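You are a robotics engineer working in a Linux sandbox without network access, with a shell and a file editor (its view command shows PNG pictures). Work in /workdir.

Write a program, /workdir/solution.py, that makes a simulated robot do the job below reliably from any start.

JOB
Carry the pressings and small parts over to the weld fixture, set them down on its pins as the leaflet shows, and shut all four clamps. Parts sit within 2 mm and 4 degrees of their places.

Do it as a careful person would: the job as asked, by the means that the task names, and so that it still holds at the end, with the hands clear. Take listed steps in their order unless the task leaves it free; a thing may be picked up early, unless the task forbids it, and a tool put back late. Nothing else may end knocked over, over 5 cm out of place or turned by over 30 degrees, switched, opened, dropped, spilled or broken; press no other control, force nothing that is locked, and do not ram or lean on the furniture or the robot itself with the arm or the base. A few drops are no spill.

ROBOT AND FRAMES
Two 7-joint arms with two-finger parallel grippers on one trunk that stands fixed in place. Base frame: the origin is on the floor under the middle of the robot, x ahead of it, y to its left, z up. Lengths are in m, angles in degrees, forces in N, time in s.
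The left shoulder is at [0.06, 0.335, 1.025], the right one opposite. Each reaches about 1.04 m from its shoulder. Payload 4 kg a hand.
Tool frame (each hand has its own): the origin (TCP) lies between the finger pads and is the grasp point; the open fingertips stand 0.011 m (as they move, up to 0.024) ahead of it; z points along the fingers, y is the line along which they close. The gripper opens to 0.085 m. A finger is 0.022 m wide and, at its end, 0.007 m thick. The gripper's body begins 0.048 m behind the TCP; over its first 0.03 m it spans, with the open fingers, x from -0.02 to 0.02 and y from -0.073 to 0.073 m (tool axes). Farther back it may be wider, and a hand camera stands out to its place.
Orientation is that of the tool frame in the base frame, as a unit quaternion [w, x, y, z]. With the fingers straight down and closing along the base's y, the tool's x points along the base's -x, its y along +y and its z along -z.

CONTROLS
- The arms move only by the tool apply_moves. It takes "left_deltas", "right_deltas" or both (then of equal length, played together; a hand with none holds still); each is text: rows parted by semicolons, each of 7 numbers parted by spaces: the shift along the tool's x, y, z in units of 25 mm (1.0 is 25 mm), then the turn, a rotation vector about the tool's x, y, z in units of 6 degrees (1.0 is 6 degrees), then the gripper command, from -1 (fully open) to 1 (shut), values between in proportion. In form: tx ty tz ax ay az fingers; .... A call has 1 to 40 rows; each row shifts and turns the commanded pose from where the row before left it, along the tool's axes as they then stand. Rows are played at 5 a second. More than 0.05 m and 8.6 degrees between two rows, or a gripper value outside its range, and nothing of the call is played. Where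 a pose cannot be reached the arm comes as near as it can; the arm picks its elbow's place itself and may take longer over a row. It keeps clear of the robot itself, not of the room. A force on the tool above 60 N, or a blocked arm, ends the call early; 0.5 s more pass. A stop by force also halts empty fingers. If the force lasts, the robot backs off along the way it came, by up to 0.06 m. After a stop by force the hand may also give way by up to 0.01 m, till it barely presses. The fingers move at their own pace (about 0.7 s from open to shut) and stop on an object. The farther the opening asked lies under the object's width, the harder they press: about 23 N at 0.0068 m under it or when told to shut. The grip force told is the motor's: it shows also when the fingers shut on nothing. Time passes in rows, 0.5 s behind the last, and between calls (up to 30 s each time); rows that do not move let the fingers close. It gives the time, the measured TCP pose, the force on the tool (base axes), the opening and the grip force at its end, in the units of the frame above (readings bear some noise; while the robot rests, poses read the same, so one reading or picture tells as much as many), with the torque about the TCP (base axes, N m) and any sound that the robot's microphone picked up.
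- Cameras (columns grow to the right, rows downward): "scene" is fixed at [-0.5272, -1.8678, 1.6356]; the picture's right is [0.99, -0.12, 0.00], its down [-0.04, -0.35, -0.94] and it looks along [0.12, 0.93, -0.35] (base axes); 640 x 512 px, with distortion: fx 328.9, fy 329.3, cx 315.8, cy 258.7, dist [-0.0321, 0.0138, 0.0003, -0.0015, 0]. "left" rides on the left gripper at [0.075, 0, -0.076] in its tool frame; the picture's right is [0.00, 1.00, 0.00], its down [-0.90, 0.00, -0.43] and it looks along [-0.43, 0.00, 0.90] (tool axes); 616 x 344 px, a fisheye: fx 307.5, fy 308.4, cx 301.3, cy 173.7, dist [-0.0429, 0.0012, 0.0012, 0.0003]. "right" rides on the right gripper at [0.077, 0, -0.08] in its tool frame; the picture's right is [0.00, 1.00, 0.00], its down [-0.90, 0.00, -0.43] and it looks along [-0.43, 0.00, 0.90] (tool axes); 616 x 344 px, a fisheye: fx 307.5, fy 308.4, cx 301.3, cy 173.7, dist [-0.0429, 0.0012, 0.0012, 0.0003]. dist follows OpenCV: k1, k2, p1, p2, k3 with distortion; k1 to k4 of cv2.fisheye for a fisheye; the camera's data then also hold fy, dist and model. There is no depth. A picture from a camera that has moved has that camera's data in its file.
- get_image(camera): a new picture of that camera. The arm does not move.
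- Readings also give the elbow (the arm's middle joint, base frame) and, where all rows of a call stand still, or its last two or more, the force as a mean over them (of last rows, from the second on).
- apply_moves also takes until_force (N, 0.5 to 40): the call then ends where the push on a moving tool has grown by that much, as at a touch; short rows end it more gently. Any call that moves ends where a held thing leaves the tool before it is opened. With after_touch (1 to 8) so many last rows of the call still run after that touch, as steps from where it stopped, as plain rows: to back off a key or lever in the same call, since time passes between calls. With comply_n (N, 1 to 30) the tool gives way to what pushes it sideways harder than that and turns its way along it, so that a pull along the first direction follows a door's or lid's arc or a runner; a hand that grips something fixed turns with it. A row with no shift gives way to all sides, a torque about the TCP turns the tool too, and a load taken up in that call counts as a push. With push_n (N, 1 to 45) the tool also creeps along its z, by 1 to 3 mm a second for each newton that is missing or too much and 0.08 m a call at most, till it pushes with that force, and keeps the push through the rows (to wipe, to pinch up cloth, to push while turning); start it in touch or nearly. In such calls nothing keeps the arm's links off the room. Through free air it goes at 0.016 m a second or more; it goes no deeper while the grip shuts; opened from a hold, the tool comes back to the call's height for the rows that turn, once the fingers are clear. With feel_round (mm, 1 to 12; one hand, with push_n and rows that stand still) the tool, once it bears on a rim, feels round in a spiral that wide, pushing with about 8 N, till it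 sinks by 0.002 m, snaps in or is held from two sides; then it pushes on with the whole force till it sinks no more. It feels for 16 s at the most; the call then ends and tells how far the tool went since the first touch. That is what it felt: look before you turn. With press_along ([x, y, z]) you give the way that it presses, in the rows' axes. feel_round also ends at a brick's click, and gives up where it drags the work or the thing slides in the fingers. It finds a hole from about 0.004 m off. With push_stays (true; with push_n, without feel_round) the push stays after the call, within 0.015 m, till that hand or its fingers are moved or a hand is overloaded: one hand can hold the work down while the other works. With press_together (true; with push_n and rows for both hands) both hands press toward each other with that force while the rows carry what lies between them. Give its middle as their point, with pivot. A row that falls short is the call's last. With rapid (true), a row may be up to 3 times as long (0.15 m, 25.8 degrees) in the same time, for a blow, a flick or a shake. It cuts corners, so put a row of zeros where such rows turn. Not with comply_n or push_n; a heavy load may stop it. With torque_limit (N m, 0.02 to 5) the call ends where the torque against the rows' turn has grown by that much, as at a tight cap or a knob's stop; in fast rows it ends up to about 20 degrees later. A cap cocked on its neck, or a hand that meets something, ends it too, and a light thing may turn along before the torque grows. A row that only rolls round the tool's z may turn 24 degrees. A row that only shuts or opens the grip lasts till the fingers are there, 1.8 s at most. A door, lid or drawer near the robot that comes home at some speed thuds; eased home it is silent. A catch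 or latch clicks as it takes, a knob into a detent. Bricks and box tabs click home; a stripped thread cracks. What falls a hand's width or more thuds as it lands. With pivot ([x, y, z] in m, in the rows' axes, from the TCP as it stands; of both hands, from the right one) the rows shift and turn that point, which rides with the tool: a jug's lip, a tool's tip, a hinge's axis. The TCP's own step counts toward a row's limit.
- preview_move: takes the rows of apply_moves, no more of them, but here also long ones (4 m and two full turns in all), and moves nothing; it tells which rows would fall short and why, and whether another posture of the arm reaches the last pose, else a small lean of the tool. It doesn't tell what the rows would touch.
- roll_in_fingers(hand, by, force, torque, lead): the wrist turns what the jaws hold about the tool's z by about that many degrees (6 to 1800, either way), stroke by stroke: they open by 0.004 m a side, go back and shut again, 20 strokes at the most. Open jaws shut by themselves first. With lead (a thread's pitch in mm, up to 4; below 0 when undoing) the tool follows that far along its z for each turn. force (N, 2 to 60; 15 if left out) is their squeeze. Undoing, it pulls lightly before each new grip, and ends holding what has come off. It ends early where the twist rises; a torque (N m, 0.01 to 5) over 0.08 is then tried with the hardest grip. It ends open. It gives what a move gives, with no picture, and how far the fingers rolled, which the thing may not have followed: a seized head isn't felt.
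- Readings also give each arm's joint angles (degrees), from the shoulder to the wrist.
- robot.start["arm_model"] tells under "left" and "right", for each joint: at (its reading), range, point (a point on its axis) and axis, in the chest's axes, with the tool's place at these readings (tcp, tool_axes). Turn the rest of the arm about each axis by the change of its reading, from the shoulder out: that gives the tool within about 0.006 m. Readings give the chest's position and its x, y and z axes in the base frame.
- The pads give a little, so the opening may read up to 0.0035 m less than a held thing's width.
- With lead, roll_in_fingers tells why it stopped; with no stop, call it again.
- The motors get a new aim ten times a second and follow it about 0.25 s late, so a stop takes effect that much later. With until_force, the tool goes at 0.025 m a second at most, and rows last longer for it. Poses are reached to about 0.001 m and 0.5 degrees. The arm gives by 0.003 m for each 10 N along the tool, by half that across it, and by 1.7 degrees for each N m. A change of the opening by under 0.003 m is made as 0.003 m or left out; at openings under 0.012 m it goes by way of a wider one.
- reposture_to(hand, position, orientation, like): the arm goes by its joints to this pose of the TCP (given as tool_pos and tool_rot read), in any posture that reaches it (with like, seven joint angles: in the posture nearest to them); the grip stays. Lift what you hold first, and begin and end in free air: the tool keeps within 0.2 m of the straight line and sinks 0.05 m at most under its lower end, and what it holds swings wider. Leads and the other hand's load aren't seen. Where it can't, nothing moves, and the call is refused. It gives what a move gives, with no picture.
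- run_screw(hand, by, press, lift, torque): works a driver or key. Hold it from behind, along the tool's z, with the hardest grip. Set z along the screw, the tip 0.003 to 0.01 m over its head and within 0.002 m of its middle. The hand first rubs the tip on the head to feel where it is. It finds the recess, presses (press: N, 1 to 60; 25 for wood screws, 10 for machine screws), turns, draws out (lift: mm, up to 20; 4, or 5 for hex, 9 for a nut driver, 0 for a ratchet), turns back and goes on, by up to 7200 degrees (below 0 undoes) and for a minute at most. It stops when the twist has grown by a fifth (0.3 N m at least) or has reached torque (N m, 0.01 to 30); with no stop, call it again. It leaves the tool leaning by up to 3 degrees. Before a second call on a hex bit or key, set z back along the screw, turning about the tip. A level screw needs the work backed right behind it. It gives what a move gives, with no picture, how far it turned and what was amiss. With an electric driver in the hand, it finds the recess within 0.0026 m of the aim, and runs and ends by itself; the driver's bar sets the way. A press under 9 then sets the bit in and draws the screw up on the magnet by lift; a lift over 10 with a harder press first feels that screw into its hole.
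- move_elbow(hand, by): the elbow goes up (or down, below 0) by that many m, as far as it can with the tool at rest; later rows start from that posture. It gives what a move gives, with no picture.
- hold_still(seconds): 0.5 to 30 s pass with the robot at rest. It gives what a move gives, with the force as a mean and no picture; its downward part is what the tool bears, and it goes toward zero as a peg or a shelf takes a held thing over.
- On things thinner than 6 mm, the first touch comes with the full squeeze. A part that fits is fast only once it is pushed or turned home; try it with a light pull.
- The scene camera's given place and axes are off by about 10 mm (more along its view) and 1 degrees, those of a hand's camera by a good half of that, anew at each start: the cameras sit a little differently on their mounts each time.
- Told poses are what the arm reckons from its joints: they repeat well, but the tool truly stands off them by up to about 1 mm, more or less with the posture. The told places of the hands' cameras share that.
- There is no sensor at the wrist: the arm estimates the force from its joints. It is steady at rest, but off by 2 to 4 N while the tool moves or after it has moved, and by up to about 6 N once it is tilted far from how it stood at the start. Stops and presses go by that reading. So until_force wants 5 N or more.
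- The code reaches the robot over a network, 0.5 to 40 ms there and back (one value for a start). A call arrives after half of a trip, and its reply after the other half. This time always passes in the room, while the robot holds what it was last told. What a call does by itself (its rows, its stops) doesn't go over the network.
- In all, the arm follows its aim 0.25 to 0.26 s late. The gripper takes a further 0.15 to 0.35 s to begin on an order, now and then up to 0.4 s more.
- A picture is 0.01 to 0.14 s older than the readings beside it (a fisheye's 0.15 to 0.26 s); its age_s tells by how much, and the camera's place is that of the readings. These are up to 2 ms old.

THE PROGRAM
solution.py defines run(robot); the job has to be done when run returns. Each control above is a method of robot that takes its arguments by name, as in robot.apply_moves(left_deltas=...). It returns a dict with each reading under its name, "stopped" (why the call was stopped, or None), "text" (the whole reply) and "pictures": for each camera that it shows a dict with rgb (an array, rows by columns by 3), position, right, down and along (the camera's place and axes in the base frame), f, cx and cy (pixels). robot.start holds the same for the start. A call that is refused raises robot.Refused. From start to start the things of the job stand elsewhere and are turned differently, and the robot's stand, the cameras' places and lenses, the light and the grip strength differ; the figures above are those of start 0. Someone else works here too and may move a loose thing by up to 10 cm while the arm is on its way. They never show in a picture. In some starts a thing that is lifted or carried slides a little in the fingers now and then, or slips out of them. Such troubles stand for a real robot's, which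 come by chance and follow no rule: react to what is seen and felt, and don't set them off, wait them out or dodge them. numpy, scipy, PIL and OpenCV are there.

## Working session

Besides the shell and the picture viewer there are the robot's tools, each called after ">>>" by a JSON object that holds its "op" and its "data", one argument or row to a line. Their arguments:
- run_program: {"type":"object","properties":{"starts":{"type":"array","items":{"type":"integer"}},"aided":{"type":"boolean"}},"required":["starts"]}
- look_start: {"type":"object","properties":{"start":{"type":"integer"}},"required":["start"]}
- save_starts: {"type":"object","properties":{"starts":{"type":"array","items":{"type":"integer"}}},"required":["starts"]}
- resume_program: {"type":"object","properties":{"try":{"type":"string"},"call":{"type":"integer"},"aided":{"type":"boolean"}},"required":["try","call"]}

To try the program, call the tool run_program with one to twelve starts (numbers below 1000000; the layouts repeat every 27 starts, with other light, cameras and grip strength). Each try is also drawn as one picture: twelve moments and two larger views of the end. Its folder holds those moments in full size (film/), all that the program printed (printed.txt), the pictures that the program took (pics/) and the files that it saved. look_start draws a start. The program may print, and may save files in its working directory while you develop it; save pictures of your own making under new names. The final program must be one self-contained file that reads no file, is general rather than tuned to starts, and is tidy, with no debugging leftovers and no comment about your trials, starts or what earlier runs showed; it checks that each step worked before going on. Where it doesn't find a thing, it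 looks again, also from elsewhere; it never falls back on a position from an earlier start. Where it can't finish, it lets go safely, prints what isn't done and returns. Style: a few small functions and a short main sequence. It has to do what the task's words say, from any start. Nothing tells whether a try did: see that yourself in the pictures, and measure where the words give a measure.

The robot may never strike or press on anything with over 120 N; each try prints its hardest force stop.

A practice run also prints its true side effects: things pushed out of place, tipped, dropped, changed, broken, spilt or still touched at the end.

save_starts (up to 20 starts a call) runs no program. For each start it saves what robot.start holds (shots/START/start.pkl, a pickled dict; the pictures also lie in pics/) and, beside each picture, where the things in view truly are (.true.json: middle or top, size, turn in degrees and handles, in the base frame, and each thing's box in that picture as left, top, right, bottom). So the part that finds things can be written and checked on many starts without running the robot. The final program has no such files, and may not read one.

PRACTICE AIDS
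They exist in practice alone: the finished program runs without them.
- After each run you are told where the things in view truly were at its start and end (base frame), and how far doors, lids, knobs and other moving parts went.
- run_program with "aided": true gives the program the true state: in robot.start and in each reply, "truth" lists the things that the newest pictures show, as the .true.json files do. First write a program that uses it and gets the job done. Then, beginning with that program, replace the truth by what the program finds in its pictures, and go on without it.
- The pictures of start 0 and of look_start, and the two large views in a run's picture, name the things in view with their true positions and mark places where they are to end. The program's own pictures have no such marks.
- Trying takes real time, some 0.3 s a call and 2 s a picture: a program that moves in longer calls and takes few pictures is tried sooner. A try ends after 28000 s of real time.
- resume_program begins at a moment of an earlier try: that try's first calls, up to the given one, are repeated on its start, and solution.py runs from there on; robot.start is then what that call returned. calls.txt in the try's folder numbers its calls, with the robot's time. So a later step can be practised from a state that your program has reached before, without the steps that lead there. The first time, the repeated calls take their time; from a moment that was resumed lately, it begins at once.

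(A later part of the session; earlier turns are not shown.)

```bash
cd /workdir && cat src/50_plans.py src/60_bench.py
```

```text
# ---------------------------------------------------------------- planning

TRAVEL = BENCH + 170
NONE = np.inf, None
Plan = namedtuple('Plan', 'arm hold start approach lift goal lower retreat')


def best_of(trial, options):
    """The cheapest of the options (cost, *arguments), as (cost, result); trial gives their further cost and result."""
    best = NONE
    for cost, *arguments in sorted(options, key=lambda option: option[0]):
        if cost > best[0] - .5:
            break
        more, result = trial(*arguments)
        best = (cost + more, result) if cost + more < best[0] else best
    return best


class Room:
    """What stands in a hand's way: things as (shape, pose), the bench, and the leaflet's slope as a frame."""

    def __init__(self, things, slope):
        points = np.vstack([put(pose, shape.skin) for shape, pose in things])
        self.tree, self.slope = cKDTree(points, balanced_tree=False), inv(slope)

    def gap(self, balls, poses):
        centres = np.array([put(pose, balls[:, :3]) for pose in poses])
        gaps = np.minimum(centres[..., 2] - BENCH, put(self.slope, centres)[..., 2])
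        for group in (balls[:, 3] < 12, balls[:, 3] >= 12):
            near = self.tree.query(centres[:, group], distance_upper_bound=balls[group, 3].max(initial=0) + 7)[0]
            gaps[:, group] = np.minimum(gaps[:, group], near)
        return (gaps - balls[:, 3]).min()

    def risk(self, balls, poses):
        gap = self.gap(balls, poses)
        return max(0, 6 - gap) ** 2 / 3 if gap > -1 else np.inf

    def brush(self, points, poses):
        """A cost for a load's points that come nearer to something than they were at first."""
        gaps = self.tree.query(np.array([put(pose, points) for pose in poses]), distance_upper_bound=6)[0].min(1)
        return max(0, min(gaps[0], 5) - gaps.min()) ** 2 * 1.5

    def is_free(self, shape, pose):
        return np.isinf(self.tree.query(put(pose, shape.points), distance_upper_bound=28)[0]).all()


def rolled(arm, tool, pivot, limit, margin=8.):
    """The tool's pose, rolled about a point as little as the arm's reach needs, or None."""
    axis = np.cross(tool[:3, 1], (0, 0, 1))
    for angle in sorted(np.arange(-int(limit), int(limit) + 1), key=abs):
        pose = shift(*pivot) @ turn(*axis * angle) @ shift(*-pivot) @ tool
        if arm.reaches(pose, margin):
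            return pose
    return None


def rise(arm, tool, pivot, offset, roll):
    """The way from a tool pose by an offset, up to a pause (over the pins, if on them) and on to the travel height."""
    height = pivot[2] + offset[2]
    pause = max(height + 15, BENCH + PIN_TIP + 11) if pivot[2] > BENCH + 35 else height + 45
    moves = [shift(*offset) @ shift(z=z - height) for z in (height, pause, TRAVEL)]
    way = [rolled(arm, move @ tool, put(move, pivot), roll * more) for move, more in zip(moves, (1, 1.3, 1.6))]
    return None if any(pose is None for pose in way) else [tool] + way


def way_out(room, arm, tool, pivot, opening, offsets, roll, load=None):
    """The best way up from a tool pose for a hand, and for a load given as points in the tool frame."""
    def trial(offset):
        way = rise(arm, tool, pivot, offset, roll)
        if way is None:
            return NONE
        path = path_through(way, 8)
        risk = room.risk(hand_balls(opening), path)
        if load is not None and risk < np.inf:
            risk += room.brush(load, [tool] + path_through(way, 4))
        return risk, way
    risk = room.risk(hand_balls(opening), [tool])
    more, way = best_of(trial, offsets) if risk < np.inf else NONE
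    return max(risk, more), way


def finger_offsets(tool):
    """(cost, offset) of the ways by which open fingers leave a part: up, back along the fingers, or low and back."""
    back = np.cross(tool[:3, 1], (0, 0, 1))
    return [(0, np.zeros(3)), (1, -55 * tool[:3, 2]), (3, 45 * back + (0, 0, 12))]


def load_offsets(tool):
    aside = [(3 + far / 30, put(turn(z=a), (far, 0, 8))) for far in (25, 50, 90) for a in range(0, 360, 45)]
    return finger_offsets(tool) + aside


def alike(pose, period):
    return [pose @ turn(z=angle) for angle in range(0, 360, period)]


def stations(arm, places, hold, roll, drops):
    """(cost, part pose, tool pose) for each of the places (cost, part pose) that an arm reaches with a hold."""
    for cost, pose in places:
        level = pose @ hold.pose
        if arm.strain(level) < np.inf and level[2, 2] < -.3:
            for drop in drops:
                tool = rolled(arm, shift(z=drop) @ level, pose[:3, 3] + (0, 0, drop), roll)
                if tool is not None:
                    yield cost + arm.strain(tool) + np.linalg.norm(between(tool, level)[3:]) + drop / 2, pose, tool


def plan_move(room, arms, part, holds, goals):
    """The best way to bring a part to one of the goals (cost, pose) in one of the holds, as (cost, Plan)."""
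    shape, roll = part.lie.shape, part.kind.roll

    def trial(arm, hold):
        def pick(pose, tool):
            cost, approach = way_out(room, arm, tool, pose[:3, 3], hold.wide, finger_offsets(tool), roll)
            if approach is None:
                return NONE
            load = put(inv(tool) @ pose, shape.points[::2])
            more, lift = way_out(room, arm, tool, pose[:3, 3], hold.width, load_offsets(tool), roll, load)
            return max(cost, more), (pose, approach, lift)

        def place(pose, tool):
            cost, lower = way_out(room, arm, tool, shape.foot(pose), hold.width, finger_offsets(tool)[:1], roll)
            if lower is None:
                return NONE
            more, retreat = way_out(room, arm, tool, shape.foot(pose), hold.wide, finger_offsets(tool), roll)
            return max(cost, more), (pose, lower, retreat)

        cost, picked = best_of(pick, stations(arm, [(0, pose) for pose in alike(part.pose, part.lie.period)], hold, roll, [0]))
        more, placed = best_of(place, stations(arm, goals, hold, roll, (0, 3, 6, 9))) if picked else NONE
        return (cost + more, Plan(arm, hold, *picked, *placed)) if placed else NONE

    return best_of(trial, [(hold.cost + arm.parked + part.doubt(arm, hold), arm, hold) for arm in arms for hold in holds])


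def plan_clamp(room, arms, hinge, angle):
    """The best (arm, approach, swing, retreat) to take a lever by its handle's sides and raise it."""
    def trial(arm, facing, first, last):
        swing = [shift(*put(hinge @ turn(y=-a), (0, 0, 68))) @ lean(heading(hinge[:3, 0]) + 90 - 90 * facing, facing * tilt)
                 @ shift(z=12 - fingertip(17)) for a, tilt in np.linspace((angle, first), (-1, last), 13)]
        strain = max(arm.strain(pose) if arm.reaches(pose, 8) else np.inf for pose in swing)
        if strain == np.inf:
            return NONE
        (cost, approach), (more, retreat) = (
            way_out(room, arm, pose, put(pose, (0, 0, 25)) - (0, 0, 10), 36, finger_offsets(pose), 0) for pose in (swing[0], swing[-1]))
        return strain + max(cost, more, room.risk(hand_balls(17), swing)), (arm, approach, swing, retreat)

    return best_of(trial, [((60 - first + last) / 10 + arm.parked, arm, facing, first, last) for arm in arms
                           for facing in SIDES for first in range(-10, 61, 10) for last in range(max(first - 60, -50), first + 1, 10)
                           if min(facing * first, facing * last) >= -10])[1]


# ---------------------------------------------------------------- what stands on the bench

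SPOTS = [(-130, 430), (50, 450), (60, 230), (-130, 220), (-130, 0), (-130, -220), (60, -230), (50, -450), (-130, -430)]
FOUND = .42


class Unfinished(Exception):
    pass


class Part:
    def __init__(self, kind):
        self.kind, self.lie, self.pose, self.seat, self.last_seen, self.tried = kind, kind.lies[0], None, None, None, []

    def lose(self):
        self.pose, self.last_seen = None, self.pose[:3, 3]

    def doubt(self, arm, hold):
        """A cost for a hold like one that has not brought this part to its seat."""
        return sum(5 / (1 + strides(hold.pose, plan.hold.pose, 10) / 2) for plan in self.tried if plan.arm is arm)


def levelled(pose):
    """A pose that lies about level on the bench or on a rack, made exactly so."""
    for z in (BENCH, BENCH + RACK_TOP):
        if tilt_of(pose) < 2 and abs(pose[2, 3] - z) < 4:
            return shift(*pose[:2, 3], z) @ turn(z=heading(pose[:3, 0]))
    return pose


def paint_search(views, frame, half, yaws):
    return Ground(views, warm_patches, frame, half, 3, 270).search(paint_template, yaws, 1, 0)[0]


class Bench:
    """The fixture, its levers and the parts as last seen, and the arms that work on them."""

    def __init__(self, robot):
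        readings = dict(robot.start)
        self.all_arms = [Arm(robot, name, readings) for name in ('left', 'right')]
        self.arms, self.fixture = self.all_arms, None
        self.parts = [Part(kind) for kind in KINDS for _ in kind.seats]
        self.levers = dict.fromkeys(CLAMPS, LEVER_OPEN)

    def things(self, *without):
        """(shape, pose) of all that is known, but for some parts, levers or shapes."""
        things = [(FIXTURE, FIXTURE, self.fixture), (RACKS, RACKS, self.fixture)]
        things += [(clamp, LEVER, self.fixture @ lever_pose(clamp, angle)) for clamp, angle in self.levers.items()]
        things += [(part, part.lie.shape, part.pose) for part in self.parts if part.pose is not None]
        return [(shape, pose) for key, shape, pose in things if key not in without]

    def room(self, without):
        """The leaflet leans back from a line behind the plate, or behind the part that is to be taken."""
        foot = 110.
        if without in self.parts:
            foot = max(foot, put(inv(self.fixture) @ without.pose, without.lie.shape.corners)[:, 0].max() + 10)
        return Room(self.things(without), self.fixture @ shift(x=foot) @ turn(y=-54))

    def use(self, arm):
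        """Parks all arms but one, or all for None."""
        for other in self.all_arms:
            if not other.parked and (other is not arm or arm.is_wound_up()):
                other.park()
            other.parked &= other is not arm

    def nearest_arm(self, point):
        return min(self.arms, key=lambda arm: np.linalg.norm(point - arm.shoulder))

    def look_at(self, point, distance=290, arm=None, **how):
        """A list of one view of a point, or of none if it is out of reach."""
        arm = arm or self.nearest_arm(point)
        pose = arm.viewpoint(point, distance, **how)
        if pose is None:
            return []
        self.use(arm)
        arm.asked = 85.
        arm.sweep(pose)
        return [arm.look()]

    def calibrate(self, arm, first):
        """Solves the fixture's pose together with the mount of an arm's camera. Gives the views."""
        views = []
        for swings in ((0, -40, 40), (-20, 20), (-55, 55)):
            for swing in swings:
                views += self.look_at(put(self.fixture, (0, 0, 40)), 280, arm, swing=swing, roll=.9 * swing, least_tilt=35)
            arm.mount[:] = 0
            pose = paint_search(views, self.fixture, (60, 60), np.arange(-8, 8.1, 1))[1]
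            for seen, reaches in ((views, (14, 12, 10, 8, 6, 5, 4, 3)), (views + [first], (6, 4, 3, 2, 2))):
                pose, agreed = fit(FIXTURE, pose, seen, (8, 8, 0, 0, 0, 2), self.things(FIXTURE), reaches,
                                   mount_slack=(6, 6, 10, .7, .7, .7))
            if agreed > .45:
                for _ in range(2):
                    fit(OPEN_PADS, shift(), [view.of_hand() for view in views], (0,) * 6, mount_slack=(20, 20, 30, 0, 0, 0))
                    pose = fit(FIXTURE, pose, views, (8, 8, 2, 0, 0, 2), self.things(FIXTURE), mount_slack=(0, 0, 0, .7, .7, .7))[0]
                self.fixture = pose
                return views
        raise Unfinished('the fixture was not found')

    def explore(self):
        """Finds the fixture, calibrates the hand cameras on it and looks for the parts."""
        first = {arm: arm.look() for arm in self.arms}
        self.fixture = paint_search(list(first.values()), shift(550, 0, BENCH), (450, 850), np.arange(-90, 91, 2.5))[1]
        self.use(None)
        spots = [put(self.fixture, (x, y, 10)) for x, y in SPOTS]
        self.arms = [arm for arm in self.arms if any(self.nearest_arm(spot) is arm for spot in spots)]
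        views = []
        for arm in self.arms[::-1]:
            views += self.calibrate(arm, first[arm])
            views += [view for spot in spots[::-arm.side] if self.nearest_arm(spot) is arm for view in self.look_at(spot)]
        self.search(views, self.parts, 1)

    def refit(self, part, pose, views, slack):
        """A part's pose and agreement from the views that show it best."""
        shape, covers = part.lie.shape, self.things(part)
        points = put(pose, shape.skin[::len(shape.skin) // 150])
        shown = [view.shows(points, covers) for view in views]
        worth = np.array([len(k) ** 2 / np.linalg.norm(view.pose[:3, 3] - pose[:3, 3]) ** 3 * (len(k) > len(points) / 5)
                          for view, k in zip(views, shown)])
        if not worth.any():
            return pose, np.nan
        first = worth.argmax()
        best = [k for k in np.argsort(-worth) if views[k].mount is views[first].mount and worth[k] > worth[first] / 4][:3]
        pose, agreed = fit(shape, pose, [views[k] for k in best], slack, covers)
        if len(best) > 1:
            each = [fit(shape, pose, [views[k]], (1, 1, 0, 0, 0, 0), covers, (3, 2))[1] for k in best]
            agreed = np.average(np.nan_to_num(each), weights=worth[best])
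        warm = warmth(views[first].sample(views[first].project(points[shown[first]])[None])).mean()
        return pose, agreed - .3 * (part.kind.warm and warm < .12)

    def taken(self, pose, part):
        """Whether a part at a pose would lie in something else."""
        points = put(pose, part.lie.shape.points)
        inside = np.any([shape.holds(put(inv(at), points)) for shape, at in self.things(part)], 0)
        return inside.mean() > .15 or any(
            np.linalg.norm(put(other.pose, other.lie.shape.points).mean(0) - points.mean(0)) < 14
            for other in self.parts if other.pose is not None and other.seat is None)

    def match(self, ground, part, lie):
        """The best (merit, pose) of a part in a lie."""
        best, part.lie, size = (FOUND, None), lie, np.ptp(lie.shape.corners, axis=0).max()
        slack = (5, 5, 8, 5, 5, 5) if part.kind.rests is ON_RACK else (5, 5, 0, 0, 0, 5)
        for rest in part.kind.rests:
            yaws = np.arange(0, lie.period, min(15, 600 / size))
            for score, guess in ground.search(edge_template(lie.shape, rest), yaws, 3 if size > 100 else 14, 15):
                if score > best[0] - .2 and not self.taken(guess @ rest, part):
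                    for mistaken in (0, 90)[:1 + (40 < size < 60)]:
                        pose, agreed = self.refit(part, guess @ rest @ turn(z=mistaken), ground.views, slack)
                        best = ((score + agreed) / 2, levelled(pose)) if (score + agreed) / 2 > best[0] else best
            if best[0] > .55:
                break
        return best

    def search(self, views, parts, lies=None):
        """Looks in the views for parts, in so many of their lies."""
        ground = Ground(views, edge_directions, self.fixture @ shift(x=-20), (220, 580), 2, 170)
        for part in parts:
            part.pose = None
            found = [(*self.match(ground, part, lie), lie) for lie in part.kind.lies[:lies]]
            part.merit = [round(f[0], 2) for f in found]
            _, part.pose, part.lie = max(found, key=lambda match: match[0])

    def seek(self, part):
        """Looks for a part: where it was last, then all over the bench, then from other sides."""
        spots = [put(self.fixture, (x, y, 10)) for x, y in SPOTS]
        rounds = [[(spot, swing) for spot in spots] for swing in (0, 45, -45)]
        if part.last_seen is not None:
            rounds.insert(0, [(np.r_[part.last_seen[:2], BENCH + 10], swing) for swing in (-40, 40)])
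        views = []
        for looks in rounds:
            views += [view for spot, swing in looks for view in self.look_at(spot, swing=swing, least_tilt=25 + abs(swing) // 4)]
            self.search(views, [part])
            if part.pose is not None:
                return
        raise Unfinished(f'a {part.kind.name} was not found')

    def fixture_in(self, view):
        """The fixture's pose as one view has it, which is where that hand has to go."""
        pose, agreed = fit(FIXTURE, self.fixture, [view], (2, 2, .3, .1, .1, .3), self.things(FIXTURE), (5, 3, 2, 2))
        return pose if agreed > .3 else self.fixture

    def see_lever(self, clamp, view):
        """Measures a lever's angle by its red handle."""
        hinge, angles = self.fixture_in(view) @ CLAMPS[clamp], np.arange(-5, LEVER_OPEN + 6, 2.5)
        points = np.array([put(hinge @ turn(y=-a), [(x, 0, z) for x in (-5, 0, 5) for z in range(42, 87, 4)]) for a in angles])
        colours = view.sample(view.project(points))
        red = np.clip(1 - 1.6 * colours[..., 1] / (colours[..., 0] + 5), 0, .3).mean(1)
        guess = hinge @ turn(y=-angles[red.argmax()])
        pose, agreed = fit(LEVER, guess, [view], (.3, .3, .3, 0, 10, 0), self.things(clamp))
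        if agreed > .3:
            self.levers[clamp] = -between(hinge, pose)[4]
        return agreed > .3
```

```bash
cd /workdir && cat src/70_job.py; cat dev/dbg.py; cat dev/mk.sh dev/brief.sh
```

```text
# ---------------------------------------------------------------- the job

ATTEMPTS = 8
LAY_BYS = [(x, s * y) for x, y in ((-165, 0), (-165, 30), (-160, 230), (-160, 290), (-90, 260), (-160, 370), (-160, 450),
                                   (-110, 510), (0, 520), (0, 300)) for s in SIDES]


def choose_plan(bench, part, seat):
    """A plan to the seat, or, where no good grip leads there, to a free place from which to take the part anew."""
    room, kind = bench.room(part), part.kind
    cost, plan = plan_move(room, bench.arms, kind, part.pose, [bench.fixture @ kind.seats[seat]])
    if cost > 18:
        places = [bench.fixture @ shift(x, y) @ turn(z=yaw) for x, y in LAY_BYS for yaw in range(0, min(kind.period, 180), 90)]
        places = [place for place in places if room.is_free(kind.shape, place) and np.linalg.norm(place - part.pose) > 60
                  and put(inv(bench.fixture) @ place, kind.shape.corners)[:, 0].min() > BENCH_EDGE + 20]
        detour, other = plan_move(room, bench.arms, kind, part.pose, places)
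        if detour + 14 < cost:
            return other, None
    return plan, seat


def close_in(bench, part, plan):
    """Comes down over a part and measures it. Gives the plan set to it, or None if the part isn't where it was."""
    arm, part.pose = plan.arm, plan.start
    slack = np.r_[4, 4, [.2 * (tilt_of(part.pose) > 1)] * 3, 5 * (part.kind.period > 15)]
    bench.use(arm)
    arm.asked = 85.
    for k, move in ((3, arm.sweep), (2, arm.go)):
        pose, agreed = bench.refit(part, part.pose, [arm.look()], slack) if move(plan.approach[k]) else (None, 0)
        if agreed < .22:
            arm.climb(plan.approach)
            return part.lose()
        fix, part.pose, arm.asked = pose @ inv(part.pose), pose, plan.grip.wide
        plan = plan._replace(start=pose, approach=[fix @ p for p in plan.approach], lift=[fix @ p for p in plan.lift])
    return plan


def see_in_hand(part, plan, view):
    """A carried part's pose in the tool frame, or None. It can have slid and tipped only between the pads."""
    arm, best = plan.arm, (.15, None)
    hold = inv(plan.start) @ plan.lift[0]
    unslid = arm.tool @ inv(hold)
    grasp = unslid @ shift(*put(hold, (0, 0, 15))) @ turn(z=heading(hold[:3, 1]) - 90)
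    for sag in (0, 5, 10):
        pose, agreed = fit(part.kind.shape, shift(z=-sag) @ unslid, [view], (.5, .4, .7, 0, .5, 3 * (part.kind.period == 60)),
                           reaches=(12, 9, 6, 4, 3, 2), about=grasp)
        best = (agreed, pose) if agreed > best[0] + .1 else best
        if best[0] > .5:
            break
    return None if best[1] is None or not arm.holds(plan.grip.width) else inv(arm.tool) @ best[1]


def pick_up(part, plan):
    """Takes a part and lifts it to the travel height. Gives its pose in the tool frame, or None."""
    arm = plan.arm
    if arm.feel(*plan.approach[2::-1]):
        arm.grip(0)
        if arm.holds(plan.grip.width) and arm.feel(*plan.lift[1:3], force=20) and arm.go(plan.lift[3]):
            held = see_in_hand(part, plan, arm.look())
            if held is not None:
                return held
    return put_back(part, plan)


def put_back(part, plan):
    """Sets down what the hand may hold where it was taken, and draws the hand up."""
    arm = plan.arm
    if arm.holds(plan.grip.width):
        arm.feel(*[pose for pose in plan.lift[::-1] if pose[2, 3] < arm.tool[2, 3] - 1])
    arm.grip(plan.grip.wide)
    arm.climb(plan.approach)
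    part.lose()


def lower(bench, part, plan, held):
    """Lines a held part up over its goal and lowers it. Gives the goal as that hand's camera has it, or None."""
    arm, fix = plan.arm, shift()

    def tool_at(k, aside=0.):
        pose = shift(*aside * np.cross(arm.tool[:3, 1], (0, 0, 1))) @ fix @ plan.lower[k] @ inv(plan.hold)
        tool = rolled(arm, pose @ inv(held), pose[:3, 3], part.kind.roll + 3, 0)
        return pose @ inv(held) if tool is None else tool

    for aside in (0, 0, 2.5, -2.5):
        for k, move in ((3, arm.sweep), (2, arm.go), (2, arm.go)):
            view = arm.look() if move(tool_at(k)) else None
            held = view and see_in_hand(part, plan, view)
            if held is None:
                return None
            part.pose = arm.tool @ held
            fix = bench.fixture_in(view) @ inv(bench.fixture)
            if k == 2 and np.linalg.norm(between(arm.tool, tool_at(2)) / (1, 1, 1, .7, .7, .7)) < 2:
                break
        arm.feel(tool_at(2, aside), tool_at(0, aside))
        if arm.tool[2, 3] < tool_at(0)[2, 3] + 15 or not arm.feel(tool_at(2, aside), force=25) and not arm.holds(plan.grip.width):
            return fix @ plan.goal
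    return None


def let_go(bench, part, plan, goal):
    """Opens the hand, draws it up and tells whether the part sits at its goal."""
    arm = plan.arm
    arm.grip(plan.grip.wide)
    way = [shift(*(arm.tool - plan.retreat[0])[:3, 3]) @ pose for pose in plan.retreat]
    arm.go(*way[1:3])
    views = [arm.look()]
    arm.climb(plan.retreat)
    for swing in (35, -35, None):
        pose, agreed = bench.refit(part, goal, views, (.3, .3, .6, .3, .3, .5))
        miss = between(goal, pose)
        if agreed > .25 and np.hypot(*miss[:2]) < 2.5 and abs(miss[2]) < 4 and np.hypot(*miss[3:5]) < 5:
            part.pose = plan.goal
            return True
        views = bench.look_at(goal[:3, 3], 220, arm, swing=swing, least_tilt=50) if swing else []
    part.pose = plan.goal
    return bool(part.lose())


def carry(bench, part, plan):
    """One try at bringing a part to a plan's goal. It ends with the hand empty and clear."""
    plan = close_in(bench, part, plan)
    held = plan and pick_up(part, plan)
    if held is None:
        return False
    arm, goal = plan.arm, lower(bench, part, plan, held)
    if goal is not None:
        return let_go(bench, part, plan, goal)
    part.pose = arm.tool @ held
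    arm.climb([shift(z=max(0, TRAVEL - part.pose[2, 3])) @ arm.tool])
    if arm.holds(plan.grip.width) and arm.sweep(plan.lift[3]):
        part.pose = plan.start
        return bool(put_back(part, plan))
    return bool(part.lose())


def assemble(bench, kind):
    """Sets the parts of a kind down on their seats."""
    parts = [part for part in bench.parts if part.kind is kind]
    for _ in range(ATTEMPTS * len(parts)):
        loose = [part for part in parts if part.seat is None]
        for part in loose:
            if part.pose is None:
                bench.seek(part)
        part = max(loose, key=lambda part: put(inv(bench.fixture), part.pose[:3, 3])[1])
        plan, seat = choose_plan(bench, part, min(set(range(len(parts))) - {part.seat for part in parts}))
        if plan is None:
            raise Unfinished(f'no grip was found for a {kind.name}')
        if carry(bench, part, plan):
            part.seat = seat
        if all(part.seat is not None for part in parts):
            return
    raise Unfinished(f'a {kind.name} could not be set down')


def shut(bench, clamp):
    """Takes a clamp's lever by its handle, raises it until it stands upright, and looks at it."""
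    for _ in range(4):
        angle = bench.levers[clamp]
        plan = plan_clamp(bench.room(clamp), bench.arms, bench.fixture @ CLAMPS[clamp], angle)
        if plan is None:
            break
        arm, approach, swing, retreat = plan
        bench.use(arm)
        arm.asked = 85.
        view = arm.look() if arm.sweep(approach[3]) else None
        if view is None or bench.see_lever(clamp, view) and abs(bench.levers[clamp] - angle) > 10:
            continue
        fix, arm.asked = bench.fixture_in(view) @ inv(bench.fixture), 36.
        if arm.go(fix @ approach[2]) and arm.feel(fix @ approach[1], fix @ approach[0]):
            arm.grip(0)
            arm.feel(*(fix @ pose for pose in swing[1:]), force=35)
        arm.grip(36.)
        arm.climb([fix @ pose for pose in retreat] if np.linalg.norm(arm.tool - swing[-1]) < 15 else
                  [shift(z=z) @ arm.tool for z in (TRAVEL + 30 - arm.tool[2, 3],)])
        arm.grip(85.)
        if bench.see_lever(clamp, arm.look()) and bench.levers[clamp] < 4:
            return
    raise Unfinished(f'the {clamp} clamp could not be shut')


def run(robot):
    bench = Bench(robot)
    try:
        bench.explore()
        for kind in KINDS:
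            assemble(bench, kind)
        for clamp in CLAMPS:
            shut(bench, clamp)
    except Unfinished as reason:
        left = [part.kind.name for part in bench.parts if part.seat is None]
        left += [f'{clamp} clamp' for clamp, angle in bench.levers.items() if angle > 4]
        print(f'Stopped, as {reason}. Not done: {", ".join(left)}.')
    bench.use(None)


# ---- development tracing (not part of the final program)
import pickle as _pickle, time as _time, sys as _sys
np.set_printoptions(precision=2, suppress=True, linewidth=200, legacy='1.25')
_T0 = _time.time(); _SHOTS = []; _CLOCK = [0]; _B = []; _LOG = open('trace.txt', 'w')
def _say(*a): print('[%5.1f %4d]' % (_CLOCK[0], _time.time() - _T0), *a, file=_LOG, flush=True)
def _who(n=2):
    f = _sys._getframe(n); out = []
    while f and len(out) < 2:
        if not f.f_code.co_name.startswith(('_', '<')) and f.f_code.co_name not in ('go', 'feel', 'play'): out.append(f.f_code.co_name)
        f = f.f_back
    return '<'.join(out)
def _loc(p):
    if not _B or _B[0].fixture is None: return p[:3, 3].round(1)
    q = inv(_B[0].fixture) @ p; return '%s yaw %.1f tilt %.1f' % (q[:3, 3].round(1), heading(q[:3, 0]), tilt_of(q))
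_init = Bench.__init__
def _binit(self, robot): _init(self, robot); _B[:] = [self]
Bench.__init__ = _binit
_NOW = [None]; _K = {'black cross member': 'cross member', 'black floor pressing': 'floor pressing', 'coppered weld nut': 'weld nut', 'gold crush tube': 'crush tube', 'silver reinforcement channel': 'channel', 'silver seat bracket': 'seat bracket'}
def _true(t):
    if not t or _NOW[0] is None: return ''
    t = t['things'] if isinstance(t, dict) else t
    return 'TRUE ' + '; '.join('%s yaw %s tilt %s' % (put(inv(_B[0].fixture), np.array(x['centre']) * 1000).round(1), x.get('yaw'), x.get('tilt')) for x in t if _K.get(x['name']) == _NOW[0])
def _look(self):
    self.readings.update(self.robot.hold_still(seconds=.5))
    self.aim = self.tool; _r = self.robot.get_image(camera=self.name)
    pic = dict(_r['pictures'][self.name]); pic['truth'] = _r.get('truth'); v = View(pic, self.mount, self.tool, self.opening)
    pic['cam'] = self.name; pic['tag'] = _who(); pic['mount'] = self.mount.copy()
    pic['read'] = {k: x for k, x in self.readings.items() if k not in ('pictures', 'text', 'truth', 'arm_model')}
    if _B: pic['state'] = dict(fixture=_B[0].fixture, levers=dict(_B[0].levers), parts=[(p.kind.name, p.pose, p.seat) for p in _B[0].parts])
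    pic['rgb'] = cv2.imencode('.png', pic['rgb'])[1]
    v.number = len(_SHOTS); _SHOTS.append(0)
    with open('shots.pkl', 'ab') as f: _pickle.dump(pic, f)
    _say('look #%d' % v.number, self.name, pic['tag'], _true(pic['truth'])); return v
Arm.look = _look
_play = Arm.play
def _dplay(self, poses, **o):
    ok = _play(self, poses, **o); _CLOCK[0] = self.readings['clock']
    _say('  move', _who(), len(poses), o or '', '' if ok else 'FAIL %s' % str(self.readings['stopped'])[:90], 'err', between(poses[-1], self.tool).round(1), 'F', self.read('contact_force'), 'w %.1f' % self.opening, 'at', put(inv(_B[0].fixture), self.tool[:3, 3]).round() if _B[0].fixture is not None else '', 'q', self.read('joint angles').round().astype(int),
         'SOUND ' + str(self.readings.get('sound')) if self.readings.get('sound') else '')
    return ok
Arm.play = _dplay
_rep = Arm.reposture
def _drep(self, pose):
    ok = _rep(self, pose); _CLOCK[0] = self.readings['clock']; _say('  reposture', self.name, _who(), ok, self.read('joint angles').round().astype(int)); return ok
Arm.reposture = _drep
_fit = fit; _FITS = open('fits.pkl', 'wb')
_NAMES = {id(globals()[n]): n for n in ('OPEN_PADS', 'FIXTURE', 'LEVER', 'FLOOR', 'CHANNEL', 'TUBE', 'CROSS', 'BRACKET', 'NUT')}
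def fit(shape, pose, views, *a, **k):
    out, q = _fit(shape, pose, views, *a, **k); who = _who()
    if 'search' not in who:
        _say('    fit', _NAMES[id(shape)], who, 'q %.2f' % q, 'moved', between(pose, out).round(1), _loc(out), views[0].mount if 'mount_slack' in k else '')
        _pickle.dump((_NAMES[id(shape)], who, [v.number for v in views], pose, out, q), _FITS); _FITS.flush()
    return out, q
_search = Bench.search
def _dsearch(self, views, parts, *a, **k):
    todo = [p for p in parts if p.pose is None]; _search(self, views, parts, *a, **k)
    for p in todo: _say('found', p.kind.name, None if p.pose is None else _loc(p.pose), round(getattr(p, 'merit', 0), 2))
Bench.search = _dsearch
_plan = plan_move
def plan_move(room, arms, kind, start, goals, *a, **k):
    c, p = _plan(room, arms, kind, start, goals, *a, **k); _NOW[0] = kind.name
    _say('PLAN', kind.name, _loc(start), 'cost %.1f' % c, *(() if p is None else (p.arm.name, 'w', p.grip.width, 'tilt %.0f' % (180 - tilt_of(p.hold)), 'twist %.0f %.0f' % (p.arm.twist(p.lift[0]), p.arm.twist(p.lower[0])),
         'to', _loc(p.lower[0] @ inv(p.hold)), 'out', (p.approach[1] - p.approach[0])[:3, 3].round(), (p.lift[1] - p.lift[0])[:3, 3].round())))
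    return c, p
_print = print
def print(*a, **k):
    if 'file' not in k: _print('>>>', *a, file=_LOG, flush=True)
    _print(*a, **k)
#!/bin/bash
# mk.sh piece... : builds solution.py from src and the given dev pieces
cd /workdir; cat src/*.py "$@" > solution.py; python3 -m py_compile solution.py; date +%T
#!/bin/bash
# brief.sh run : the trace without routine lines
grep -v "fit FIXTURE" runs/$1/trace.txt | sed -E 's/ q \[[^]]*\]//; s/stopped in row ([0-9]+) .*force on the tool changed.* err/TOUCH row \1 err/; s/\{.until_force.: ([0-9]+)\}/uf\1/; s/^\[ *([0-9.]+) +[0-9]+\]/\1/; s/<(carry|assemble|run)//; s/  +/ /g; s/\[ /[/g; s/ \]/]/g'
```

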